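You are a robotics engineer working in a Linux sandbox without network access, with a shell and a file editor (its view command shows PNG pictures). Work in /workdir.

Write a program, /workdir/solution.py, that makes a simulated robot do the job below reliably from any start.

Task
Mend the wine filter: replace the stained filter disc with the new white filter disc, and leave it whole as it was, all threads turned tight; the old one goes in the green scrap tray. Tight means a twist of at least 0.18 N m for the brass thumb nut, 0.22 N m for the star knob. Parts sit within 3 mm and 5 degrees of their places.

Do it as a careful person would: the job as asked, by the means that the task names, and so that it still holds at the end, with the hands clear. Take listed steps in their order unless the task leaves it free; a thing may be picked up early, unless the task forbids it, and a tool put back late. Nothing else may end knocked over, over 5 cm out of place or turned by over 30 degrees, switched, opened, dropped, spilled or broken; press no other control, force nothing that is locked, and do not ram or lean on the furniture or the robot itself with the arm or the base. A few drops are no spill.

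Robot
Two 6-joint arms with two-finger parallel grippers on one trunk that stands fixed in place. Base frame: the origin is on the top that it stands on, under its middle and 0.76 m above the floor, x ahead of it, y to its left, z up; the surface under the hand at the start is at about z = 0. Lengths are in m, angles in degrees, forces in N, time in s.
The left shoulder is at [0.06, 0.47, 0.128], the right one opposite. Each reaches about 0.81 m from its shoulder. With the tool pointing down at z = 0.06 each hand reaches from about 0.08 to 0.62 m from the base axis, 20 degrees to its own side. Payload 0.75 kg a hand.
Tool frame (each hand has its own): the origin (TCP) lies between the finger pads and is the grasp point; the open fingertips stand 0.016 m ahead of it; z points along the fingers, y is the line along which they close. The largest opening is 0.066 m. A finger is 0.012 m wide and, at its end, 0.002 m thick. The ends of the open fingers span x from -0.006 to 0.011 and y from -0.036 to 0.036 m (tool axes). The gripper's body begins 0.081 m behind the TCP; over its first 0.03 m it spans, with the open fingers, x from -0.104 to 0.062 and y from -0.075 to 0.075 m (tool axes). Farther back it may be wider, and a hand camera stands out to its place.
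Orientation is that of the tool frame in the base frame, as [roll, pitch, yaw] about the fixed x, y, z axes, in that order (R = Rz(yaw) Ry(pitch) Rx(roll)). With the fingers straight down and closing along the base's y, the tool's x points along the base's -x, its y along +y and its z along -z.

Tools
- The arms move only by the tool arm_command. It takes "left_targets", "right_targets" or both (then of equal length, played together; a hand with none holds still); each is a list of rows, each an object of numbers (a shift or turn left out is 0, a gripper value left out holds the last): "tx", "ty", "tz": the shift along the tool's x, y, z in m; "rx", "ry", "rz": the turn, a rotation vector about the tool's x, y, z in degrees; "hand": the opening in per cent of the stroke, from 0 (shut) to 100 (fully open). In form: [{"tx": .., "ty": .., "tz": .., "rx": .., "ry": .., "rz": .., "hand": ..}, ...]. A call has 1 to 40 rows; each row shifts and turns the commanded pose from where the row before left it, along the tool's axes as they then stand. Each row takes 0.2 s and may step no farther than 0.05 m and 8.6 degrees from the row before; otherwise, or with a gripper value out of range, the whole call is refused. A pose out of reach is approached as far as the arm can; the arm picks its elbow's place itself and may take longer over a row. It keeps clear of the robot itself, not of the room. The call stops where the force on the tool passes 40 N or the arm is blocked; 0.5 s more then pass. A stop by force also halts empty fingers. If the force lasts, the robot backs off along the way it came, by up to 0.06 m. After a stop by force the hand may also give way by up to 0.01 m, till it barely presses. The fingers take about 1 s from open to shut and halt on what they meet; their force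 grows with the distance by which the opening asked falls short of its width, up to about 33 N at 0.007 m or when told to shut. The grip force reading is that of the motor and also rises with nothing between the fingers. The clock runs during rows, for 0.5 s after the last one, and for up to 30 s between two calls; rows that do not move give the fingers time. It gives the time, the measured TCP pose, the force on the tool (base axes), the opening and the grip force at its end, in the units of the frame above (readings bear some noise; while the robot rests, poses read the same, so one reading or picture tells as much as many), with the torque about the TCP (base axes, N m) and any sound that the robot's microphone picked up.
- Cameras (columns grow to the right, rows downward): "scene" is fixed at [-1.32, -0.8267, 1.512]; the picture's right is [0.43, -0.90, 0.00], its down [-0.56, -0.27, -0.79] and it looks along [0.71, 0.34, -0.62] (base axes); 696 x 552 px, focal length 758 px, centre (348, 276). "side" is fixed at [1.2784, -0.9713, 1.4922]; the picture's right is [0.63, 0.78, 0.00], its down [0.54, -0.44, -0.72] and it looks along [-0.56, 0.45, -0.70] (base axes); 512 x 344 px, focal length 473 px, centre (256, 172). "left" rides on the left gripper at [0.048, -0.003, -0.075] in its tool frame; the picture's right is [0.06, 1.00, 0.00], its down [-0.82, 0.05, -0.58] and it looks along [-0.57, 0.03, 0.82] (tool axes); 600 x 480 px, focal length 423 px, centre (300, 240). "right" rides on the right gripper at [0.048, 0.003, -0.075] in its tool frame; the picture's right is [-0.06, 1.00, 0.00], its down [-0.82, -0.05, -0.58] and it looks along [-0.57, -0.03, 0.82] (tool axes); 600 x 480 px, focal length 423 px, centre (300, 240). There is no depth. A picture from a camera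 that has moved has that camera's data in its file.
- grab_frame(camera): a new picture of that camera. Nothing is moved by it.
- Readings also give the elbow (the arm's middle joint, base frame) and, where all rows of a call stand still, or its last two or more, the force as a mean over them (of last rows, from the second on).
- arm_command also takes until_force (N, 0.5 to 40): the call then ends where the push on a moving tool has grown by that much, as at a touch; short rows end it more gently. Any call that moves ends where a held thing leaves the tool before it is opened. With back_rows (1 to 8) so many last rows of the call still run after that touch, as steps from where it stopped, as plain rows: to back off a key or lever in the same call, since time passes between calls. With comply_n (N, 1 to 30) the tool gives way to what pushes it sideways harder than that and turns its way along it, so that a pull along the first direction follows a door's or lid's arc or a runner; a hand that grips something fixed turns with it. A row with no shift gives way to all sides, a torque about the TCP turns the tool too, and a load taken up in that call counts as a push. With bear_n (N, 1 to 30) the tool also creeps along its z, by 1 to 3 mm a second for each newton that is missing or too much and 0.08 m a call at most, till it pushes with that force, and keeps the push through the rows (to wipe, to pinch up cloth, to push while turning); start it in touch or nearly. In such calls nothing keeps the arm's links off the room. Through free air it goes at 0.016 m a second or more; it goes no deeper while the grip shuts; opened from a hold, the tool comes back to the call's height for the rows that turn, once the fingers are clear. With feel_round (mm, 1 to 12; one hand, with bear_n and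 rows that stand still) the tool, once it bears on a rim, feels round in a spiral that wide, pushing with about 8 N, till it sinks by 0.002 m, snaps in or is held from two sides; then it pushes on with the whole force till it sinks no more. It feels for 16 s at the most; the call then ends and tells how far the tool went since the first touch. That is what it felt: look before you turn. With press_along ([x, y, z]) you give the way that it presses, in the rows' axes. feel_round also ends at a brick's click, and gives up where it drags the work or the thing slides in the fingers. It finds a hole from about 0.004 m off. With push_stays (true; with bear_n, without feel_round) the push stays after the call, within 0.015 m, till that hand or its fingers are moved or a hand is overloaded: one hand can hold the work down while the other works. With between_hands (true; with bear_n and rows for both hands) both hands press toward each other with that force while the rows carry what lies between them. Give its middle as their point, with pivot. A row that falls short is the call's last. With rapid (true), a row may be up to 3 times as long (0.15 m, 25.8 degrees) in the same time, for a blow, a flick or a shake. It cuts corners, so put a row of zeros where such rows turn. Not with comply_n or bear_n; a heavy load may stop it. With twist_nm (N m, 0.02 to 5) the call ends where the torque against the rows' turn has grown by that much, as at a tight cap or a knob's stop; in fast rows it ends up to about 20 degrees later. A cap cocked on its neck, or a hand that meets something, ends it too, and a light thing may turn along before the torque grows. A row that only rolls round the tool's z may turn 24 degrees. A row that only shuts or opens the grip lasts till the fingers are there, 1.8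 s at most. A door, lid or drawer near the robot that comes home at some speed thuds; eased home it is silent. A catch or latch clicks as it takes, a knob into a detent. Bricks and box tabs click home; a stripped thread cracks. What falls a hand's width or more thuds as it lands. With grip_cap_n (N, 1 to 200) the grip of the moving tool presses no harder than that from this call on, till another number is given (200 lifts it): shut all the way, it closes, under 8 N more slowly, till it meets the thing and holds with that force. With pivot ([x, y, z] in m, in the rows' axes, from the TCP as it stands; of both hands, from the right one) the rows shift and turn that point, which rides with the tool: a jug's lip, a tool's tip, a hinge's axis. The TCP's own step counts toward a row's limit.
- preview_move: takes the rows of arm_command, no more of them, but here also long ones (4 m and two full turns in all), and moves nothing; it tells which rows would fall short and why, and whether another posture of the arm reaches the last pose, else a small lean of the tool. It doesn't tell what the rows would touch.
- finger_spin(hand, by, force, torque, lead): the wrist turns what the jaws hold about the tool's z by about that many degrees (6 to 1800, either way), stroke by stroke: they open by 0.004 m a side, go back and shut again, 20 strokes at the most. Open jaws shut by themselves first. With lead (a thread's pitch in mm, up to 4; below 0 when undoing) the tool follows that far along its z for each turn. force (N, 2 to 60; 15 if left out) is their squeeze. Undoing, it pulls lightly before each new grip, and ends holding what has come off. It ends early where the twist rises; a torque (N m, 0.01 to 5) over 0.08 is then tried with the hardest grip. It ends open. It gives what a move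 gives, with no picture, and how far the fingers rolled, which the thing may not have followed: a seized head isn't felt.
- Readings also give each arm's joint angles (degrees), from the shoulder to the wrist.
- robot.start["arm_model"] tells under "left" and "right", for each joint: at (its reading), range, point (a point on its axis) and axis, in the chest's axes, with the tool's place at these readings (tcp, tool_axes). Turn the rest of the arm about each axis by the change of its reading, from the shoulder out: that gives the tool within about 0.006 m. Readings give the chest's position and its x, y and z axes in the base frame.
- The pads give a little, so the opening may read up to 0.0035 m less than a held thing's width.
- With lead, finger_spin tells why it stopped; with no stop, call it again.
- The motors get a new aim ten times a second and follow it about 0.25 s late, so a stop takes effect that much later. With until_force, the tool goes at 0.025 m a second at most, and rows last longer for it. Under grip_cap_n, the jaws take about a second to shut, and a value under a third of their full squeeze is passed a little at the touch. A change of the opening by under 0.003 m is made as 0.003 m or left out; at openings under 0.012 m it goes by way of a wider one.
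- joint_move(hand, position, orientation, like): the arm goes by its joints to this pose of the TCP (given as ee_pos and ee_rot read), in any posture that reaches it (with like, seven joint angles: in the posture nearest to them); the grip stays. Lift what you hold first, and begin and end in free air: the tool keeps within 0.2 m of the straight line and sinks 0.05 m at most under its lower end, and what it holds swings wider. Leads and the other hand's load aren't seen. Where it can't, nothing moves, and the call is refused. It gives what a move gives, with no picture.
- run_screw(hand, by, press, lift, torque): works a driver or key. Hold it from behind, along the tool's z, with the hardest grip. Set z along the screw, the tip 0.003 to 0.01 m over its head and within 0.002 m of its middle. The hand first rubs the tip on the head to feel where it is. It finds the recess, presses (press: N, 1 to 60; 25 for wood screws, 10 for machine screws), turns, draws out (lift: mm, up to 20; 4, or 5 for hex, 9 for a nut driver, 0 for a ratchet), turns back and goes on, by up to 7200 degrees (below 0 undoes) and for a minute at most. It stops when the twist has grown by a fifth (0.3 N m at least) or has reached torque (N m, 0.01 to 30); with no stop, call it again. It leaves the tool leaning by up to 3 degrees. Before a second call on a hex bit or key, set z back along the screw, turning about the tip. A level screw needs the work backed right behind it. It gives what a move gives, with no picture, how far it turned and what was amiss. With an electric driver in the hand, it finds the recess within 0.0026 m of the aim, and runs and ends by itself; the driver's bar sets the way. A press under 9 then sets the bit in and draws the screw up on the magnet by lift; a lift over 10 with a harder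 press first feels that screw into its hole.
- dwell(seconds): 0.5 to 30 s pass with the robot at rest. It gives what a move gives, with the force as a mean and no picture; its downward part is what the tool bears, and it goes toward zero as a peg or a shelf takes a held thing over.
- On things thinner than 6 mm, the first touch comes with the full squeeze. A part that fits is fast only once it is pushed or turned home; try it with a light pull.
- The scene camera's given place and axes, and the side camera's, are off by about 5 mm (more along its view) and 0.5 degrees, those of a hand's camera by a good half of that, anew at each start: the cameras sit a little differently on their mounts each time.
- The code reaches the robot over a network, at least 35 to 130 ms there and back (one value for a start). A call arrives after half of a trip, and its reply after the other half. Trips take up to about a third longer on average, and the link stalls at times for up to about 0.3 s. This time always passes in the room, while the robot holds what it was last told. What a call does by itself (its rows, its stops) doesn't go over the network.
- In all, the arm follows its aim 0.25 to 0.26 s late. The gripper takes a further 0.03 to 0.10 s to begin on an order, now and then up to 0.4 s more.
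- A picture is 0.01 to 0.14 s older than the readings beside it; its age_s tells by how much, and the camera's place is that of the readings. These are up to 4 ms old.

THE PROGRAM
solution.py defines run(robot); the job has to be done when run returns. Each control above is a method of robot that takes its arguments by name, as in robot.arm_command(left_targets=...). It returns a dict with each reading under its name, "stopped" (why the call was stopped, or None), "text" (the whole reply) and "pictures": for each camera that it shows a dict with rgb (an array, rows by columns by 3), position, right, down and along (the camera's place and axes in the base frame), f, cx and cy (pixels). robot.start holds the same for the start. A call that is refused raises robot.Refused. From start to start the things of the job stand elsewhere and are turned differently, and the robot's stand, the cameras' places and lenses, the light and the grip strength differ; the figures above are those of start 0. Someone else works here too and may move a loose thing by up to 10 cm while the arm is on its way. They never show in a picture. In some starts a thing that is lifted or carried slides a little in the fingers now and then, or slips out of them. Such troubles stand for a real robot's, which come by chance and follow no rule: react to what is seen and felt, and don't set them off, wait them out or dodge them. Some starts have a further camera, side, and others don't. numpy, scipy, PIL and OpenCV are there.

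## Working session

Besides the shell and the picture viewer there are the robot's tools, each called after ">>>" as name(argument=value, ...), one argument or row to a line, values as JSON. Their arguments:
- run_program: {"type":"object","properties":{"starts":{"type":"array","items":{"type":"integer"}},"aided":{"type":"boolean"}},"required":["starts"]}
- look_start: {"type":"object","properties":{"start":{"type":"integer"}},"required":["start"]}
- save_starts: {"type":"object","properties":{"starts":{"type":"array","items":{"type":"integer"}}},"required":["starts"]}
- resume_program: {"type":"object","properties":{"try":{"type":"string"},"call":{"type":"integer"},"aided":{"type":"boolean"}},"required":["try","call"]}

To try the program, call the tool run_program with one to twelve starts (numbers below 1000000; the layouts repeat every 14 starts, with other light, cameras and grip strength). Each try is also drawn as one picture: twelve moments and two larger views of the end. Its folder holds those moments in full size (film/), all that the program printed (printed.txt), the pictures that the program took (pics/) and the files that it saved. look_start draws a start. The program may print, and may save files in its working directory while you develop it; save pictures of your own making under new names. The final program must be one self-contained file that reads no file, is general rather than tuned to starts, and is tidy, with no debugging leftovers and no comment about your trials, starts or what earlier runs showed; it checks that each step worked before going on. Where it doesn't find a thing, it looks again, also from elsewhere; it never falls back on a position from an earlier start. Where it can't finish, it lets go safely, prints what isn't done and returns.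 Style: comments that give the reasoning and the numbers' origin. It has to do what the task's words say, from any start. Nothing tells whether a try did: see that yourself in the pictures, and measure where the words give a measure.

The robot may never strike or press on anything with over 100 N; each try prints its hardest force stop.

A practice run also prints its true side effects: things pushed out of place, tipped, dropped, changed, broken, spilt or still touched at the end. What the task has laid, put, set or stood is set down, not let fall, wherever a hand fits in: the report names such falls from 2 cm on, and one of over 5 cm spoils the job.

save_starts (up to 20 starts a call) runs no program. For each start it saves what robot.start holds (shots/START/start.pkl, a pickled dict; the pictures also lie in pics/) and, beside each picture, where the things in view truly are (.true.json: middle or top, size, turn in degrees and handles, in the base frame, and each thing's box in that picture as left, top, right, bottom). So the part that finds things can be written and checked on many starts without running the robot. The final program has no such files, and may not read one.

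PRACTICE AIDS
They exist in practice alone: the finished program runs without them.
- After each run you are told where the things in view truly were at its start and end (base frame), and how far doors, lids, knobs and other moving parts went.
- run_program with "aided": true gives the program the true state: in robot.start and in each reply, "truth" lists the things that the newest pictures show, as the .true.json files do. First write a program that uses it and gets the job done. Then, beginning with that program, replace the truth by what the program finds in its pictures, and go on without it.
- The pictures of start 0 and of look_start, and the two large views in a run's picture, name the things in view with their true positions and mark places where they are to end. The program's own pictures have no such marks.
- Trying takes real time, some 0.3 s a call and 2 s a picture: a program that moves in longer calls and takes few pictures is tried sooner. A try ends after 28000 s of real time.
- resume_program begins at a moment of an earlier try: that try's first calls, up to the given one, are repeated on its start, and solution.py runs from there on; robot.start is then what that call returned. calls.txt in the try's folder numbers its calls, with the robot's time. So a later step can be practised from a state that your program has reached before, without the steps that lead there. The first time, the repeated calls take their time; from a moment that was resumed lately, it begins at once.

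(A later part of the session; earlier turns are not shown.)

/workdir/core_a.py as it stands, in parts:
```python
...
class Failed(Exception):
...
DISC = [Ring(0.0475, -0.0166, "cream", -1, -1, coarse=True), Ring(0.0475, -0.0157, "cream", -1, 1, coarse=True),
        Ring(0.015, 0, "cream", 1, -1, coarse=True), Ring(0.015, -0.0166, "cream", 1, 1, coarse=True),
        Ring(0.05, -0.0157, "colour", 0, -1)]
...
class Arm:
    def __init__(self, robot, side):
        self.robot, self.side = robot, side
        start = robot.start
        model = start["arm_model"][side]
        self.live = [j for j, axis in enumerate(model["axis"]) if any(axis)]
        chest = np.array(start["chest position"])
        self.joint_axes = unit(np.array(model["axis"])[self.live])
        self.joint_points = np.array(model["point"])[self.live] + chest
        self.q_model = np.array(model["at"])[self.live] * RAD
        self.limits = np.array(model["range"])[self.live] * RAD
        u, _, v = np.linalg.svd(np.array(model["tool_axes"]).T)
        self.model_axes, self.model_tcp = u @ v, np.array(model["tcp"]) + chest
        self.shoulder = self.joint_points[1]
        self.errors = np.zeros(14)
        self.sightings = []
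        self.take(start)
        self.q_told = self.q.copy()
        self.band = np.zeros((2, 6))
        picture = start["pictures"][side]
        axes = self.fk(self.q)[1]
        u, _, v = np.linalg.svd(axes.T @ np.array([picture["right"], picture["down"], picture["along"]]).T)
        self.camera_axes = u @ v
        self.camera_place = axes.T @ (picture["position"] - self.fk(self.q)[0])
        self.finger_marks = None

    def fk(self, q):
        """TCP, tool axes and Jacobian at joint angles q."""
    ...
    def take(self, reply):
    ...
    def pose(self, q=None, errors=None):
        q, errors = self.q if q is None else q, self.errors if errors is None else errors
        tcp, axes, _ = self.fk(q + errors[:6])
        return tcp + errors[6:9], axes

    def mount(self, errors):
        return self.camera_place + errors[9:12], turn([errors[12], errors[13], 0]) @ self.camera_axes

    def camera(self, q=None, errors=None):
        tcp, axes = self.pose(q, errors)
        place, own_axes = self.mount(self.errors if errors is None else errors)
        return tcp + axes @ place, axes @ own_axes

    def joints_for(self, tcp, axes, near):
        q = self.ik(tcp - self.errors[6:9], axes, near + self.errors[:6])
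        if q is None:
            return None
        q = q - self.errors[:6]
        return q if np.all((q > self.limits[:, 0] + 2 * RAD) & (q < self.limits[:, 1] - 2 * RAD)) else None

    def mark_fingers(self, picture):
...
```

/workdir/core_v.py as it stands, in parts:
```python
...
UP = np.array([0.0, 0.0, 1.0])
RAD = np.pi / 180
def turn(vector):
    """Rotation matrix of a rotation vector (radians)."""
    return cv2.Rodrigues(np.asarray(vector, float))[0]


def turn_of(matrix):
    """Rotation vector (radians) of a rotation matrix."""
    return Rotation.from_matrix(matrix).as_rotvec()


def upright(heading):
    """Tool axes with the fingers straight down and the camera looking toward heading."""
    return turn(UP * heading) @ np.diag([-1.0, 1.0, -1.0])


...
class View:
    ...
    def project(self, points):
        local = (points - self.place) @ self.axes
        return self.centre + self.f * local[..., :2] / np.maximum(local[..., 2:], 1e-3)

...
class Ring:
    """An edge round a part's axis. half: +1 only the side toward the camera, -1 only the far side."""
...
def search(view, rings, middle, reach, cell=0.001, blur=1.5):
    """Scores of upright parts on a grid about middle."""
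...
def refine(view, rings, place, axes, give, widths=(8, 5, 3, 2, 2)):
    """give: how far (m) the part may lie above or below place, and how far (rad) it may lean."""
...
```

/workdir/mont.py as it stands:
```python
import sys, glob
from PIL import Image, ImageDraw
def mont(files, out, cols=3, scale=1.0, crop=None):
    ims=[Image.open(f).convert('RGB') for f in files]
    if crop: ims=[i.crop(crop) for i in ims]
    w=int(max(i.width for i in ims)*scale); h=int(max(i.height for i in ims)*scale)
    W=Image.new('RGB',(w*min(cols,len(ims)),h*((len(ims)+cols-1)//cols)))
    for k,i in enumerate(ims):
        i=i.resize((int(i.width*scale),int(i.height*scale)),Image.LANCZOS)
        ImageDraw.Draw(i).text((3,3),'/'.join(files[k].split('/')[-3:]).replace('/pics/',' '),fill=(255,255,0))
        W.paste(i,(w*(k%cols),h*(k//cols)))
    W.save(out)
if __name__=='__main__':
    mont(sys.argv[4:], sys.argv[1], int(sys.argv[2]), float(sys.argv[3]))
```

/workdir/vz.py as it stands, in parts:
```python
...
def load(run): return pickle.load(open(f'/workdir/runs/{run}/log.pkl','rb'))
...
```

View /workdir/v/a.png

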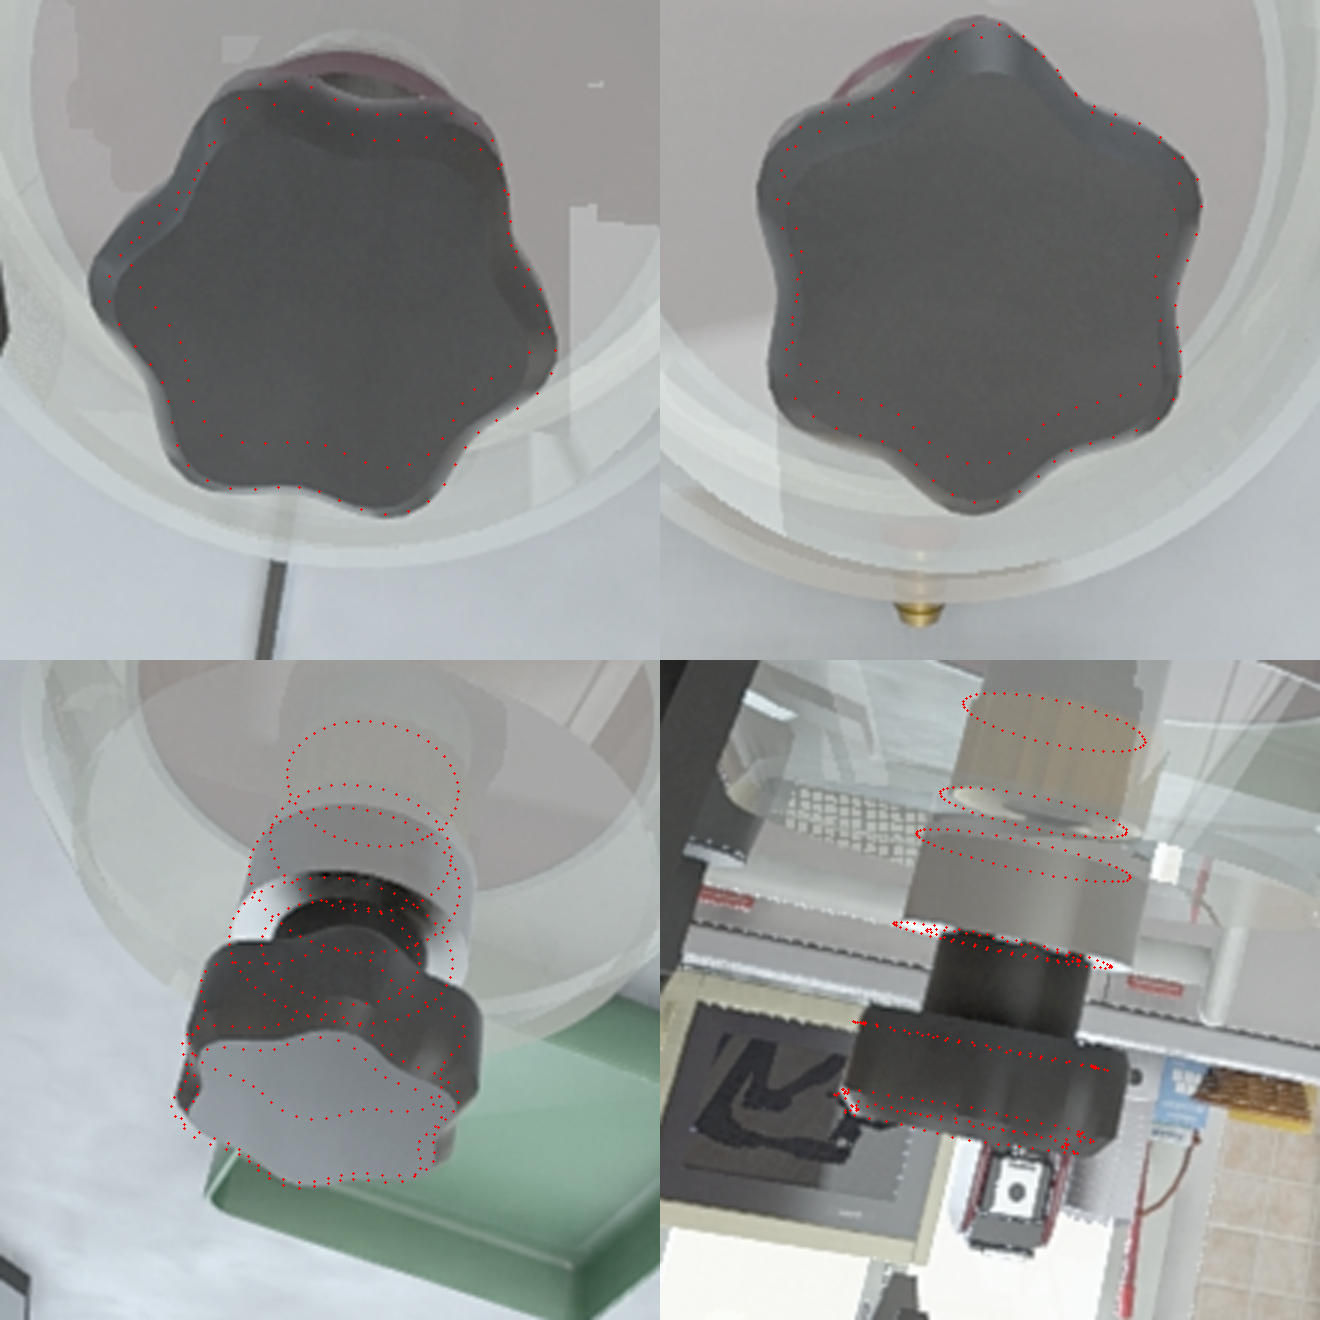

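```bash
cd /workdir
cat >> core_a.py <<'EOF'

    # motion
    def say(self, *a):
        with open("dbg.txt", "a") as f:
            print(self.side[0], "%.1f" % self.reply["t"], *a, file=f)

    def send(self, told, hand=None, still=1, **options):
        tcp, axes, _ = self.fk(self.q_told)
        rows = []
        for q in told:
            next_tcp, next_axes, _ = self.fk(q)
            step = np.r_[axes.T @ (next_tcp - tcp), turn_of(axes.T @ next_axes) / RAD]
            rows.append(dict(zip(("tx", "ty", "tz", "rx", "ry", "rz"), map(float, step))))
            tcp, axes, self.q_told = next_tcp, next_axes, q
        rows += [{} for _ in range(still)]
        if hand is not None:
            rows[0]["hand"] = hand
        for k in range(0, len(rows), 40):
            reply = self.take(self.robot.arm_command(**{self.side + "_targets": rows[k:k + 40]}, **options))
            if reply["stopped"] or "out of reach" in reply["text"]:
                self.say("REBASE", reply["stopped"], extra(reply))
                self.rebase()
                break
        return reply

    def rebase(self):
        self.q_told = self.q + self.lag
        self.last_way[:] = 0

    def follow(self, path, learn=False, **options):
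        """Run through wanted joint angles, each told with the lead that its friction needs."""
        before, lead, way, told = self.q, self.q_told - self.q, np.zeros(6), []
        last = before
        for q in path:
            moves = np.abs(q - last) > 0.02 * RAD
            way = np.where(moves, np.sign(q - last), way)
            lead = np.where(moves, self.lag + way * self.play, lead)
            last = np.where(moves, q, last)
            told.append(last + lead)
        reply = self.send(told, **options)
        if reply["stopped"]:
            return reply
        lead = self.q_told - self.q
        if learn:
            moved = (self.q - before) * way > 0.04 * RAD
            edge = moved | ((way != 0) & (way * (lead - self.lag) > self.play))
            turned = edge & (way == -self.last_way)
            width = way * (lead - (self.lag - way * self.play))
            self.play = np.where(turned, np.clip(width / 2, 0.1 * RAD, 1.2 * RAD), self.play)
            self.lag = np.where(edge, lead - way * self.play, self.lag)
            self.last_way = np.where(edge, way, self.last_way)
        else:
            self.last_way[:] = 0
        return reply

    def path_to(self, tcp, axes, step, start=None):
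        q = self.q if start is None else start
        now, now_axes = self.pose(q)
        goal = self.joints_for(tcp, axes, q)
        spin = turn_of(now_axes.T @ axes)
        count = int(max(1, np.ceil(np.linalg.norm(tcp - now) / step), np.ceil(np.linalg.norm(spin) / (6.5 * RAD))))
        path = []
        for k in range(1, count + 1):
            q = self.joints_for(now + (tcp - now) * k / count, now_axes @ turn(spin * k / count), q)
            if q is None:
                raise Failed("out of reach")
            path.append(q)
        return path

    def move(self, tcp, axes, step=0.025, **options):
        reply = self.follow(self.path_to(tcp, axes, step), learn=step < 0.006, **options)
        self.say("move", (tcp * 1000).round(1), "miss", ((self.pose()[0] - tcp) * 1000).round(1), (turn_of(self.pose()[1] @ axes.T) / RAD).round(1), "F", reply[self.side + "_force"])
        return reply

    def settle(self, tcp, axes, within=0.0005, tries=7):
        for _ in range(tries):
            now, now_axes = self.pose()
            lean = turn_of(axes @ now_axes.T)
            self.say("  settle", ((now - tcp) * 1000).round(1), (lean / RAD).round(1), "lag", (self.lag / RAD).round(2), "play", (self.play / RAD).round(2))
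            level = np.linalg.norm(lean[:2]) < 0.5 * RAD and abs(lean[2]) < 2 * RAD
            if level and np.linalg.norm((tcp - now) * [1, 1, 0.6]) < within:
                return True
            jacobian = self.fk(self.q + self.errors[:6])[2]
            if level:
                step = np.r_[np.linalg.solve(jacobian[:3, :3], tcp - now), 0, 0, 0]
            else:
                step = np.linalg.solve(jacobian, np.r_[tcp - now, lean])
                step[3:] *= np.abs(step[3:]) > 0.15 * RAD
            self.follow([self.q + step], learn=True)
        return False

    def grip(self, hand, still=0, **options):
        reply = self.send([], hand=hand, still=1 + still, **options)
        self.say("grip", hand, self.opening, reply[self.side + "_finger_force"], extra(reply))
        return reply

    def spin(self, **options):
        before = self.pose()[0]
        reply = self.take(self.robot.finger_spin(hand=self.side, **options))
        self.rebase()
        self.say("spin", options, ((self.pose()[0] - before) * 1000).round(1), (self.q / RAD).round(1), self.opening, reply["stopped"], extra(reply))
        return reply

    def look(self):
        reply = self.robot.grab_frame(camera=self.side)
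        self.truth = reply.get("truth")
        picture = reply["pictures"][self.side]
        place, axes = self.camera()
        view = View(picture, self.table_colour, axes, place, self.hidden(picture))
        view.q = self.q
        return view

    def hidden(self, picture):
        view = self.finger_marks[0]
        view.place, view.axes = self.mount(self.errors)
        mask = np.zeros(picture["rgb"].shape[:2], np.uint8)
        for side in (-1, 1):
            y = side * self.opening / 2
            outline = [[-0.0014, y, 0.016], [0.0084, y, 0.016], [0.0084, y + side * 0.0021, 0.016],
                       [0.0204, y + side * 0.0282, -0.044], [0.0204, y + side * 0.03, -0.058], [-0.027, y + side * 0.03, -0.058],
                       [-0.027, y + side * 0.0072, -0.056]]
            cv2.fillPoly(mask, [np.round(view.project(np.array(outline))).astype(np.int32)], 1)
        return cv2.dilate(mask, np.ones((9, 9))) > 0


def extra(r):
    return [l for l in r["text"].split("\n") if not l.startswith(("t:", "left_", "right_", "chest", "head", "left joints", "right joints"))]


def table_colour(rgb):
    pixels = rgb[::4, ::4].reshape(-1, 3).astype(float) + 1
    pixels = pixels[pixels.mean(axis=1) > 80]
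    cool = pixels[:, 2] / pixels[:, 0]
    return np.median(pixels[cool > np.median(cool)], axis=0)
EOF
python3 - <<'EOF'
s=open('/workdir/core_a.py').read()
s=s.replace("        self.band = np.zeros((2, 6))\n","        self.lag, self.play, self.last_way = np.zeros(6), np.array([0.25, 0.35, 0.45, 0.25, 0.25, 0.25]) * RAD, np.zeros(6)\n")
s=s.replace("        self.finger_marks = None\n","        self.finger_marks = None\n        self.table_colour = table_colour(picture['rgb'])\n")
open('/workdir/core_a.py','w').write(s)
EOF
cat > hook.py <<'EOF'
import pickle, numpy as np
np.set_printoptions(suppress=True, precision=4, linewidth=250)
class Proxy:
    def __init__(s, robot):
        s._r = robot; s.start = robot.start; s.Refused = robot.Refused; s.log = [('start', {}, robot.start)]
    def __getattr__(s, name):
        def call(**kw):
            r = getattr(s._r, name)(**kw); s.log.append((name, kw, r)); return r
        return call
    def save(s): pickle.dump(s.log, open('log.pkl', 'wb'))
def parts(truth):
    return [(t['name'].split()[0], t['centre'], t['tilt'], t['yaw']) for t in truth or [] if any(k in t['name'] for k in ('knob', 'nut', 'dome', 'filter disc'))]
EOF
cat > ex1.py <<'EOF'
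from core_a import *
from hook import *
KNOB=[Ring(0.0195,-0.002,'light',1,-1,coarse=True,lobes=0.0017,step=0.08),Ring(0.0195,-0.014,'light',1,1,coarse=True,lobes=0.0017,step=0.08)]
def heading_of(arm,p): return np.arctan2(*(p-arm.shoulder)[1::-1])
def calibrate(arm,c,views):
    for dx,dy,z in views:
        h=np.arctan2(-dy,-dx); arm.move(np.r_[c[0]+dx,c[1]+dy,z],upright(h)); v=arm.look()
        c0,sc=search(v,DISC,c,0.06,0.002); c1,ax,q,n=refine(v,DISC,c0,np.eye(3),(0.02,0.2),(14,10,6,3,2,2))
        arm.sightings.append((arm.q,'new',(c1-v.place)@v.axes,ax[:,2]@v.axes)); c=arm.calibrate()['new']; arm.say('cal',sc,q,n,c,arm.errors[:6]/RAD)
    return c
def setup(robot):
    T={t['name']:np.array(t.get('centre',[0,0,0])) for t in robot.start['truth']}
    L,Rr=Arm(robot,'left'),Arm(robot,'right')
    for a in (L,Rr): a.say(a.mark_fingers(robot.start['pictures'][a.side]))
    Rr.move(np.array([0.2,-0.35,0.3]),upright(0))
    b=T['disc board']*[1,1,0]+[0,0,0.042]; f=T['star knob']
    c=calibrate(L,b,[(-0.08,0,0.25),(0,0.09,0.2),(-0.05,0.04,0.12),(-0.1,-0.03,0.2),(0.06,-0.08,0.2),(-0.02,-0.15,0.22),(-0.025,-0.2,0.2)])
    return L,Rr,c,f+[0,0,0.013]+(c-b)
def find_knob(L,k,reach=0.03):
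    v=L.look(); c0,sc=search(v,KNOB,k,reach,0.001)
    best=max((refine(v,KNOB,c0,turn(UP*a*RAD),(0.0002,0.001)) for a in range(0,60,15)),key=lambda r:r[3])
    L.say('knob',best[0],turn_of(best[1])/RAD,best[2:],sc); return best[0],turn_of(best[1])[2]
def run0(robot):
    L,Rr,c,k=setup(robot)
    h=0
    L.move(k+[0,0,0.05],upright(h)); k,ph=find_knob(L,k)
    h0=heading_of(L,k); h=ph+np.round((h0+60*RAD-ph)/(60*RAD))*60*RAD
    A=upright(h)
    L.move(k+[0,0,0.035],A); L.settle(k+[0,0,0.03],A); k,ph=find_knob(L,k)
    L.move(k+[0,0,0.02],A,0.004); L.settle(k+[0,0,0.02],A)
    L.move(k+[0,0,0.004],A,0.004); L.settle(k+[0,0,0.004],A); L.look()
    L.grip(0); L.say(L.pose()[0]-k); L.look(); L.say(parts(L.truth))
    pickle.dump((L.errors,c,k,h),open('cal.pkl','wb'))
    for i in range(4):
        r=L.spin(by=-360,lead=-1.5); L.look(); L.say(parts(L.truth), L.pose()[0]-k)
        if L.opening<0.042 and r['left_finger_force']>5: break
def run(robot):
    robot=Proxy(robot)
    try: run0(robot)
    finally: robot.save()
EOF
cat > solution.py <<'EOF'
import sys; sys.path.insert(0, '/workdir')
from ex1 import run
EOF
```

```text
(no output)
```

>>> run_program(
  starts=[1],
  aided=true,
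)

```text
start 1: the program ran to its end; ended at 126 s after 43 calls; force stops 0; side effects: none; picture: runs/007_start1/film.png
truly, at the start (base frame, m): white filter disc middle [0.245, -0.007, 0.048], turned -90.0 degrees; white filter disc middle [0.27, 0.208, 0.028], turned -90.0 degrees; filter dome middle [0.245, -0.007, 0.078], turned -90.0 degrees; brass thumb nut middle [0.245, -0.007, 0.097], turned -90.0 degrees; star knob middle [0.245, -0.007, 0.14], turned -90.0 degrees; stained filter disc middle [0.245, -0.007, 0.076], turned -90.0 degrees; green scrap tray top [0.314, -0.229, 0.004], turned -102.0 degrees; wine filter base middle [0.245, -0.007, 0.067], turned -90.0 degrees; disc board middle [0.27, 0.208, 0.015], turned -90.0 degrees; scrap tray middle [0.314, -0.229, 0.014], turned -102.0 degrees; glass middle [0.603, 0.15, 0.045], turned -170.0 degrees; water carafe middle [0.61, 0.278, 0.105], turned 180.0 degrees
truly, at the end (base frame, m): white filter disc middle [0.245, -0.007, 0.048], turned -90.0 degrees; white filter disc middle [0.27, 0.208, 0.028], turned -90.0 degrees; filter dome middle [0.245, -0.007, 0.078], turned -90.0 degrees; brass thumb nut middle [0.245, -0.007, 0.097], turned -90.0 degrees; star knob middle [0.245, -0.007, 0.14], turned 5.0 degrees; stained filter disc middle [0.245, -0.007, 0.076], turned -90.0 degrees; green scrap tray top [0.314, -0.229, 0.004], turned -102.0 degrees; wine filter base middle [0.245, -0.007, 0.067], turned -90.0 degrees; disc board middle [0.27, 0.208, 0.015], turned -90.0 degrees; scrap tray middle [0.314, -0.229, 0.014], turned -102.0 degrees; wine filter leaflet middle [0.54, -0.415, 0.133], turned -89.0 degrees
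```

```bash
cd /workdir; sed 's/  */ /g; s/np.float64//g; s/np.int64//g' runs/007_start1/dbg.txt | grep -v ' cal ' | tail -32 | cut -c1-420; python3 mont.py v/a.png 3 0.8 $(ls runs/007_start1/pics/*left.png | tail -6)
```

```text
l 19.0 move [338.1 125.2 200. ] miss [-2.6 0.4 -0.3] [-0. 0.4 -0.3] F [-7.5, 8.4, -3.6]
l 21.5 move [256.5 54.1 220. ] miss [-1.1 1.4 -0.9] [ 0.3 -0.1 0.1] F [-5.2, 11.5, -5.0]
l 23.2 move [250.7 3.6 200. ] miss [1.3 1.9 0.2] [0.3 0.2 0.1] F [-4.4, 15.4, -6.7]
l 27.0 move [249.9 -11.9 202.1] miss [ 0. 1.5 -0. ] [ 0.4 -0. 0. ] F [-5.5, 16.4, -5.9]
l 27.0 knob [ 0.2513 -0.0121 0.1521] [-0.0002 0.0001 29.7896] ((0.6724137931034483), (39)) 0.93820107
l 28.9 move [251.3 -12.1 187.1] miss [-1. -0.9 -4.4] [ 0.4 0.3 -0.2] F [4.5, -17.0, 4.6]
l 28.9 settle [-1. -0.9 0.6] [-0.4 -0.3 0.2] lag [0. 0. 0. 0. 0. 0.] play [0.25 0.35 0.45 0.25 0.25 0.25]
l 29.8 settle [-1. 0.7 -1.5] [-0.9 -0.3 0.2] lag [-0.14 0.02 -0.33 0. 0. 0. ] play [0.25 0.35 0.45 0.25 0.25 0.25]
l 30.8 settle [-0.1 -1.4 -2.8] [-0.2 -0.1 0.1] lag [-0.19 -0.58 0.18 0. -0.18 0. ] play [0.25 0.35 0.45 0.25 0.25 0.25]
l 31.7 settle [ 0.6 -0.5 -3.4] [-0.4 -0.2 0.2] lag [-0.16 -0.98 0.22 0. -0.18 0. ] play [0.25 0.35 0.45 0.25 0.25 0.25]
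l 32.7 settle [-0.2 0.5 -0.1] [ 0. -0.2 0.2] lag [-0.13 -0.79 -0.12 0. -0.18 0. ] play [0.28 0.35 0.45 0.25 0.25 0.25]
l 33.6 settle [ 1.1 -0.9 2.7] [0.4 0.3 0.2] lag [-0.13 -0.79 0.14 0. -0.18 0. ] play [0.28 0.35 0.19 0.25 0.25 0.25]
l 34.6 settle [0.3 0.1 2.2] [0.2 0.1 0.1] lag [-0.1 -0.7 0.27 0. -0.18 0.15] play [0.28 0.35 0.32 0.25 0.25 0.25]
l 35.5 knob [ 0.2509 -0.0119 0.1521] [ 0.0001 -0.0001 30.4365] ((0.5517241379310345), (32)) 0.9472959
l 36.9 move [250.9 -11.9 172.1] miss [ 2.2 -2. 1.1] [-0.4 -0.5 -0. ] F [6.0, -16.2, 4.4]
l 36.9 settle [ 2.2 -2. 1.1] [0.4 0.5 0. ] lag [-0.03 -0.6 0.34 0.34 -0.04 0.23] play [0.28 0.48 0.32 0.25 0.25 0.25]
l 37.9 settle [-0.3 0.8 -2.5] [ 0.1 -0.1 -0.1] lag [ 0.02 -0.26 -0.73 0.27 -0.04 0.23] play [0.28 0.48 0.32 0.18 0.25 0.25]
l 38.8 settle [-0.8 -0.3 0.9] [ 0.4 -0.1 -0.1] lag [ 0.02 -0.37 -0.55 0.27 -0.04 0.23] play [0.28 0.48 0.14 0.18 0.25 0.25]
l 39.8 settle [-0.2 -1.9 1.3] [ 0.9 0. -0.1] lag [-0.02 -0.33 -0.55 0.27 -0.04 0.23] play [0.32 0.52 0.14 0.18 0.25 0.25]
l 40.7 settle [0.1 0.2 1.9] [-0. -0.1 -0.1] lag [-0. -0.42 -0.03 0.24 -0.37 0.23] play [0.34 0.52 0.14 0.2 0.1 0.25]
l 41.7 settle [ 0.9 -0. 0.3] [-0.2 0. -0.2] lag [ 0.02 -0.43 0.01 0.24 -0.37 0.23] play [0.34 0.52 0.18 0.2 0.1 0.25]
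l 42.6 settle [0.5 0.2 0.3] [-0.3 -0. -0.2] lag [ 0.1 -0.44 0.12 0.24 -0.37 0.23] play [0.34 0.54 0.18 0.2 0.1 0.25]
l 45.1 move [250.9 -11.9 156.1] miss [ 1. -3.1 2. ] [-0.7 -0.2 0.2] F [5.5, -17.9, 2.7]
l 45.1 settle [ 1. -3.1 2. ] [ 0.7 0.2 -0.2] lag [-0.11 -0.48 0.27 0.22 -0.16 0.09] play [0.35 0.71 0.18 0.18 0.1 0.38]
l 46.1 settle [ 0.1 -0.1 -0.7] [ 0.2 -0.3 -0.2] lag [-0.11 -0.38 -0.03 0.22 0.01 0.05] play [0.35 0.71 0.18 0.18 0.27 0.38]
l 47.8 grip 0 0.0394 33.2 []
l 47.8 [0.0001 0.0001 0.0034]
l 47.8 [('white', [0.245, -0.007, 0.048], 0, -90.0), ('white', [0.27, 0.208, 0.028], 0, -90.0), ('filter', [0.245, -0.007, 0.078], 0, -90.0), ('brass', [0.245, -0.007, 0.097], 0, -90.0), ('star', [0.245, -0.007, 0.14], 0, -90.0), ('stained', [0.245, -0.007, 0.076], 0, -90.0)]
l 120.7 spin {'by': -360, 'lead': -1.5} [-0.9 -0.4 49. ] [ 71.1 36.6 40.2 -6. 102.9 172.7] 0.0659 the force on the tool changed by as much as was asked; the commanded pose is now the measured one ['stopped: the force on the tool changed by as much as was asked; the commanded pose is now the measured one', 'fingers rolled: -96.0', 'strokes: 5']
l 120.7 [('white', [0.245, -0.007, 0.048], 0, -90.0), ('white', [0.27, 0.208, 0.028], 0, -90.0), ('filter', [0.245, -0.007, 0.078], 0, -90.0), ('brass', [0.245, -0.007, 0.097], 0, -90.0), ('star', [0.245, -0.007, 0.14], 0, 5.0), ('stained', [0.245, -0.007, 0.076], 0, -90.0)] [-0.0007 -0.0004 0.0524]
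l 125.8 spin {'by': -360, 'lead': -1.5} [ 0.4 -0.8 0.7] [ 71.1 36.7 39.8 -5.9 103. 172.7] 0.0 the jaws are shut, and hold nothing ['fingers rolled: 0.0', 'strokes: 0', 'stopped: the jaws are shut, and hold nothing']
l 125.8 [('white', [0.245, -0.007, 0.048], 0, -90.0), ('white', [0.27, 0.208, 0.028], 0, -90.0), ('filter', [0.245, -0.007, 0.078], 0, -90.0), ('brass', [0.245, -0.007, 0.097], 0, -90.0), ('star', [0.245, -0.007, 0.14], 0, 5.0), ('stained', [0.245, -0.007, 0.076], 0, -90.0)] [-0.0003 -0.0011 0.0531]
```

View /workdir/v/a.png

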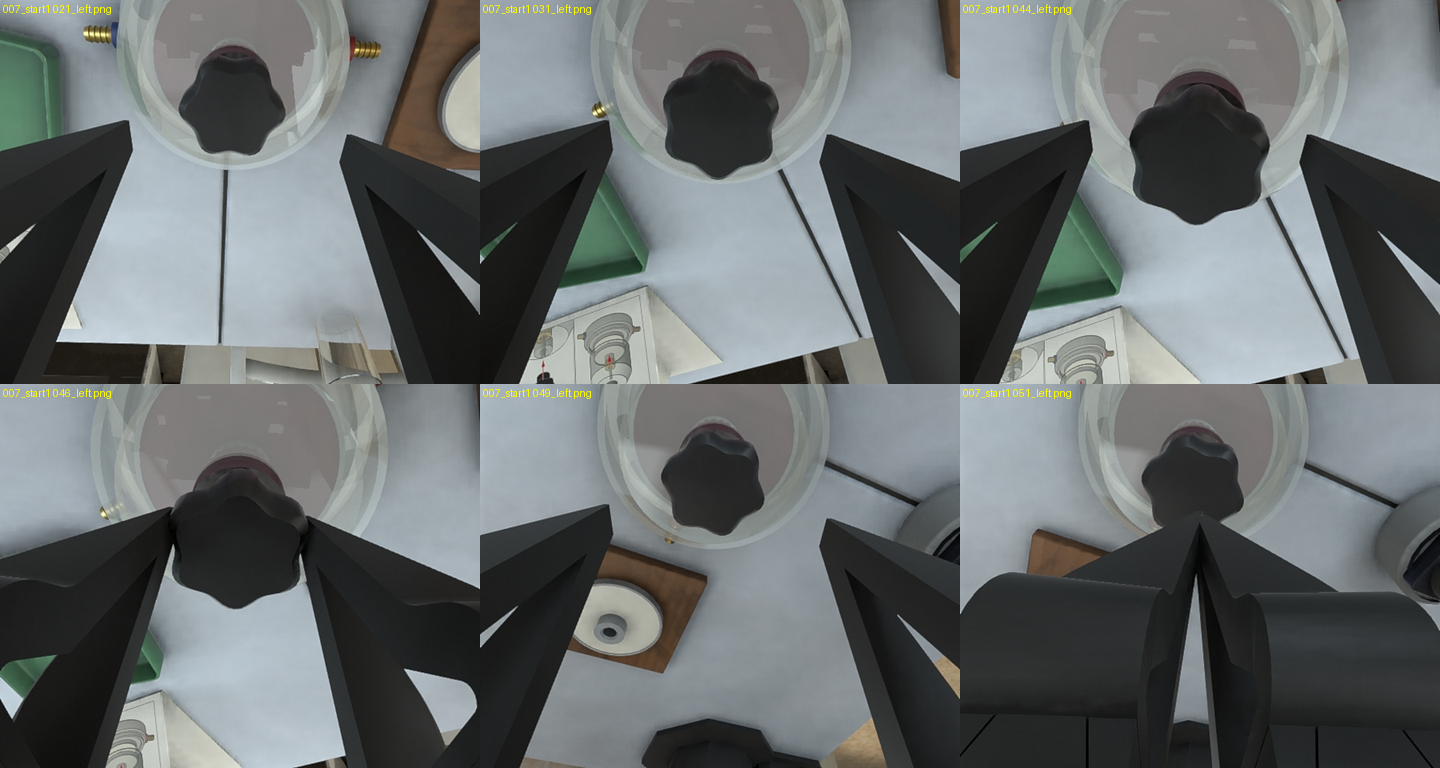

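```bash
cd /workdir
cat > ex2.py <<'EOF'
from ex1 import *
def run0(robot):
    L,Rr=Arm(robot,'left'),Arm(robot,'right')
    Rr.move(np.array([0.2,-0.35,0.3]),upright(0))
    L.move(np.array([0.245,-0.007,0.215]),upright(-0.5)); L.move(np.array([0.245,-0.007,0.195]),upright(-0.5))
    out=[]
    for j in (0,1,2,4):
        for s,n in ((1,10),(-1,16),(1,6)):
            for k in range(n):
                q=L.q_told.copy(); q[j]+=s*0.2*RAD; L.send([q]); out.append((j,L.q_told.copy(),L.q.copy(),L.reply['left_force']))
    L.take(robot.dwell(seconds=3)); out.append((9,L.q_told.copy(),L.q.copy(),L.reply['left_force']))
    pickle.dump(out,open('fr.pkl','wb'))
def run(robot):
    robot=Proxy(robot)
    try: run0(robot)
    finally: robot.save()
EOF
sed -i 's/ex1/ex2/' solution.py
```

```text
(no output)
```

>>> run_program(
  starts=[1,2],
  aided=true,
)

```text
start 1: the program ran to its end; ended at 131 s after 132 calls; force stops 0; side effects: none; picture: runs/008_start1/film.png
truly, at the start (base frame, m): white filter disc middle [0.245, -0.007, 0.048], turned -90.0 degrees; white filter disc middle [0.27, 0.208, 0.028], turned -90.0 degrees; filter dome middle [0.245, -0.007, 0.078], turned -90.0 degrees; brass thumb nut middle [0.245, -0.007, 0.097], turned -90.0 degrees; star knob middle [0.245, -0.007, 0.14], turned -90.0 degrees; stained filter disc middle [0.245, -0.007, 0.076], turned -90.0 degrees; green scrap tray top [0.314, -0.229, 0.004], turned -102.0 degrees; wine filter base middle [0.245, -0.007, 0.067], turned -90.0 degrees; disc board middle [0.27, 0.208, 0.015], turned -90.0 degrees; scrap tray middle [0.314, -0.229, 0.014], turned -102.0 degrees; glass middle [0.603, 0.15, 0.045], turned -170.0 degrees; water carafe middle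 [0.61, 0.278, 0.105], turned 180.0 degrees
truly, at the end (base frame, m): white filter disc middle [0.245, -0.007, 0.048], turned -90.0 degrees; white filter disc middle [0.27, 0.208, 0.028], turned -90.0 degrees; filter dome middle [0.245, -0.007, 0.078], turned -90.0 degrees; brass thumb nut middle [0.245, -0.007, 0.097], turned -90.0 degrees; star knob middle [0.245, -0.007, 0.14], turned -90.0 degrees; stained filter disc middle [0.245, -0.007, 0.076], turned -90.0 degrees; green scrap tray top [0.314, -0.229, 0.004], turned -102.0 degrees; wine filter base middle [0.245, -0.007, 0.067], turned -90.0 degrees; disc board middle [0.27, 0.208, 0.015], turned -90.0 degrees; scrap tray middle [0.314, -0.229, 0.014], turned -102.0 degrees; wine filter leaflet middle [0.54, -0.415, 0.133], turned -89.0 degrees; glass middle [0.603, 0.15, 0.045], turned -170.0 degrees

start 2: the program ran to its end; ended at 134 s after 132 calls; force stops 0; side effects: none; picture: runs/008_start2/film.png
truly, at the start (base frame, m): white filter disc middle [0.245, -0.007, 0.048], turned -90.0 degrees; white filter disc middle [0.27, 0.208, 0.028], turned -90.0 degrees; filter dome middle [0.245, -0.007, 0.078], turned -90.0 degrees; brass thumb nut middle [0.245, -0.007, 0.097], turned -90.0 degrees; star knob middle [0.245, -0.007, 0.14], turned -90.0 degrees; stained filter disc middle [0.245, -0.007, 0.076], turned -90.0 degrees; green scrap tray top [0.302, -0.224, 0.004], turned -81.0 degrees; wine filter base middle [0.245, -0.007, 0.067], turned -90.0 degrees; scrap tray middle [0.302, -0.224, 0.014], turned -81.0 degrees; disc board middle [0.27, 0.208, 0.015], turned -90.0 degrees; glass middle [0.598, 0.129, 0.045], turned 169.0 degrees; water carafe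 middle [0.61, 0.278, 0.105], turned 180.0 degrees
truly, at the end (base frame, m): white filter disc middle [0.245, -0.007, 0.048], turned -90.0 degrees; white filter disc middle [0.27, 0.208, 0.028], turned -90.0 degrees; filter dome middle [0.245, -0.007, 0.078], turned -90.0 degrees; brass thumb nut middle [0.245, -0.007, 0.097], turned -90.0 degrees; star knob middle [0.245, -0.007, 0.14], turned -90.0 degrees; stained filter disc middle [0.245, -0.007, 0.076], turned -90.0 degrees; green scrap tray top [0.302, -0.224, 0.004], turned -81.0 degrees; wine filter base middle [0.245, -0.007, 0.067], turned -90.0 degrees; disc board middle [0.27, 0.208, 0.015], turned -90.0 degrees; scrap tray middle [0.302, -0.224, 0.014], turned -81.0 degrees; wine filter leaflet middle [0.549, -0.402, 0.133], turned -94.0 degrees; glass middle [0.598, 0.129, 0.045], turned 169.0 degrees
```

```bash
cd /workdir; python3 -c "
import pickle,numpy as np
np.set_printoptions(suppress=True,precision=2,linewidth=250)
for r in ('008_start1','008_start2'):
    o=pickle.load(open(f'runs/{r}/fr.pkl','rb'))
    for j in (0,1,2,4):
        a=[x for x in o if x[0]==j]; q=np.degrees([x[2] for x in a]); t=np.degrees([x[1] for x in a])
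        print(j,'lead',np.round((t-q)[:,j]*100).astype(int)); print('  dq ',np.round(np.diff(q[:,j])*100).astype(int),' others range',(q.max(0)-q.min(0)).round(2))
    print(np.degrees(o[-1][2]-o[-2][2]))
" | sed 's/  */ /g'
```

```text
0 lead [ -8 12 31 25 36 24 28 25 23 26 4 -17 -33 -37 -31 -35 -36 -33 -37 -30 -30 -26 -35 -35 -37 -22 1 18 39 43 44 39]
 dq [ 0 1 26 9 32 16 23 21 17 2 1 -4 -16 -25 -17 -19 -22 -16 -27 -20 -24 -11 -20 -18 -35 -3 3 0 16 19 25] others range [2.78 0.6 0.92 0.25 1.01 0.36]
1 lead [ -58 -31 -16 11 28 56 35 64 50 8 -11 -25 -38 -60 -75 -90 -120 -100 -118 -141 -109 -140 -102 -101 -131 -107 -79 -62 -26 -21 -1 12]
 dq [ -7 5 -7 3 -8 41 -9 34 62 -1 -6 -7 2 -5 -5 10 -41 -2 3 -52 10 -58 -21 10 -44 -8 3 -16 15 -1 7] others range [0.29 2.25 1.12 0.23 1.36 0.25]
2 lead [ 10 11 37 36 31 -2 8 44 79 24 12 42 28 22 -2 -14 31 8 4 47 25 -4 -6 -33 -39 13 24 -16 12 37 -63 -20]
 dq [ 20 -7 21 25 53 10 -16 -15 75 -8 -51 -5 -15 5 -8 -65 4 -16 -63 1 9 -18 7 -14 -72 9 60 -8 -5 120 -23] others range [0.1 0.41 3.09 0.31 1.38 0.13]
4 lead [ 23 49 -22 12 39 11 29 -18 -3 15 10 -16 -40 13 -15 5 -17 -39 4 -20 -7 -27 -58 -2 -22 44 64 -19 12 32 50 -1]
 dq [ -6 91 -14 -7 48 2 67 4 2 -14 5 4 -74 9 -41 2 2 -63 4 -33 0 11 -76 0 -86 0 103 -11 0 2 70] others range [0.09 0.2 0.76 0.34 3.49 0.11]
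[-0. -0.11 0.13 0.01 -0.16 0. ]
0 lead [-14 5 8 8 22 2 20 23 25 11 -11 -26 -27 -30 -29 -27 -25 -22 -17 -18 -16 -35 -38 -27 -37 -29 -9 14 0 -1 7 14]
 dq [ 2 17 20 5 41 2 17 18 33 2 -4 -19 -17 -21 -23 -21 -24 -25 -19 -22 -1 -17 -31 -10 -28 0 -3 35 21 11 14] others range [2.85 0.77 1.09 0.36 0.93 0.49]
1 lead [ -49 -22 -11 17 33 60 71 42 57 35 16 1 -24 -51 -69 -91 -104 -124 -102 -117 -127 -116 -131 -150 -118 -141 -108 -90 -64 -50 -29 -9]
 dq [ -6 9 -8 4 -7 9 50 5 42 -2 -4 5 6 -2 2 -6 0 -42 -5 -10 -30 -6 -1 -52 3 -12 2 -6 6 -1 0] others range [0.14 1.67 0.76 0.22 1.1 0.09]
2 lead [ 1 6 36 20 24 40 70 68 95 47 25 58 41 23 51 16 8 2 15 16 -2 4 -20 53 28 9 24 -21 8 18 43 29]
 dq [ 15 -10 36 15 5 -10 21 -7 68 2 -53 -2 -3 -47 15 -12 -14 -33 -21 -3 -26 4 -92 4 -1 5 65 -9 10 -5 34] others range [0.1 0.42 2.87 0.27 1.22 0.12]
4 lead [ 7 56 60 14 11 29 9 -20 18 25 2 -46 -60 -69 -59 -89 12 -19 -39 -53 24 -8 -48 -40 -19 -44 -24 11 -31 -11 -4 30]
 dq [ -29 16 66 23 2 40 48 -18 13 3 27 -6 -10 -30 10 -121 11 0 -6 -97 12 20 -28 -40 4 0 -15 63 0 13 -14] others range [0.06 0.28 1.41 0.27 2.97 0.07]
[-0. 0.01 -0.03 0. 0.02 0. ]
```

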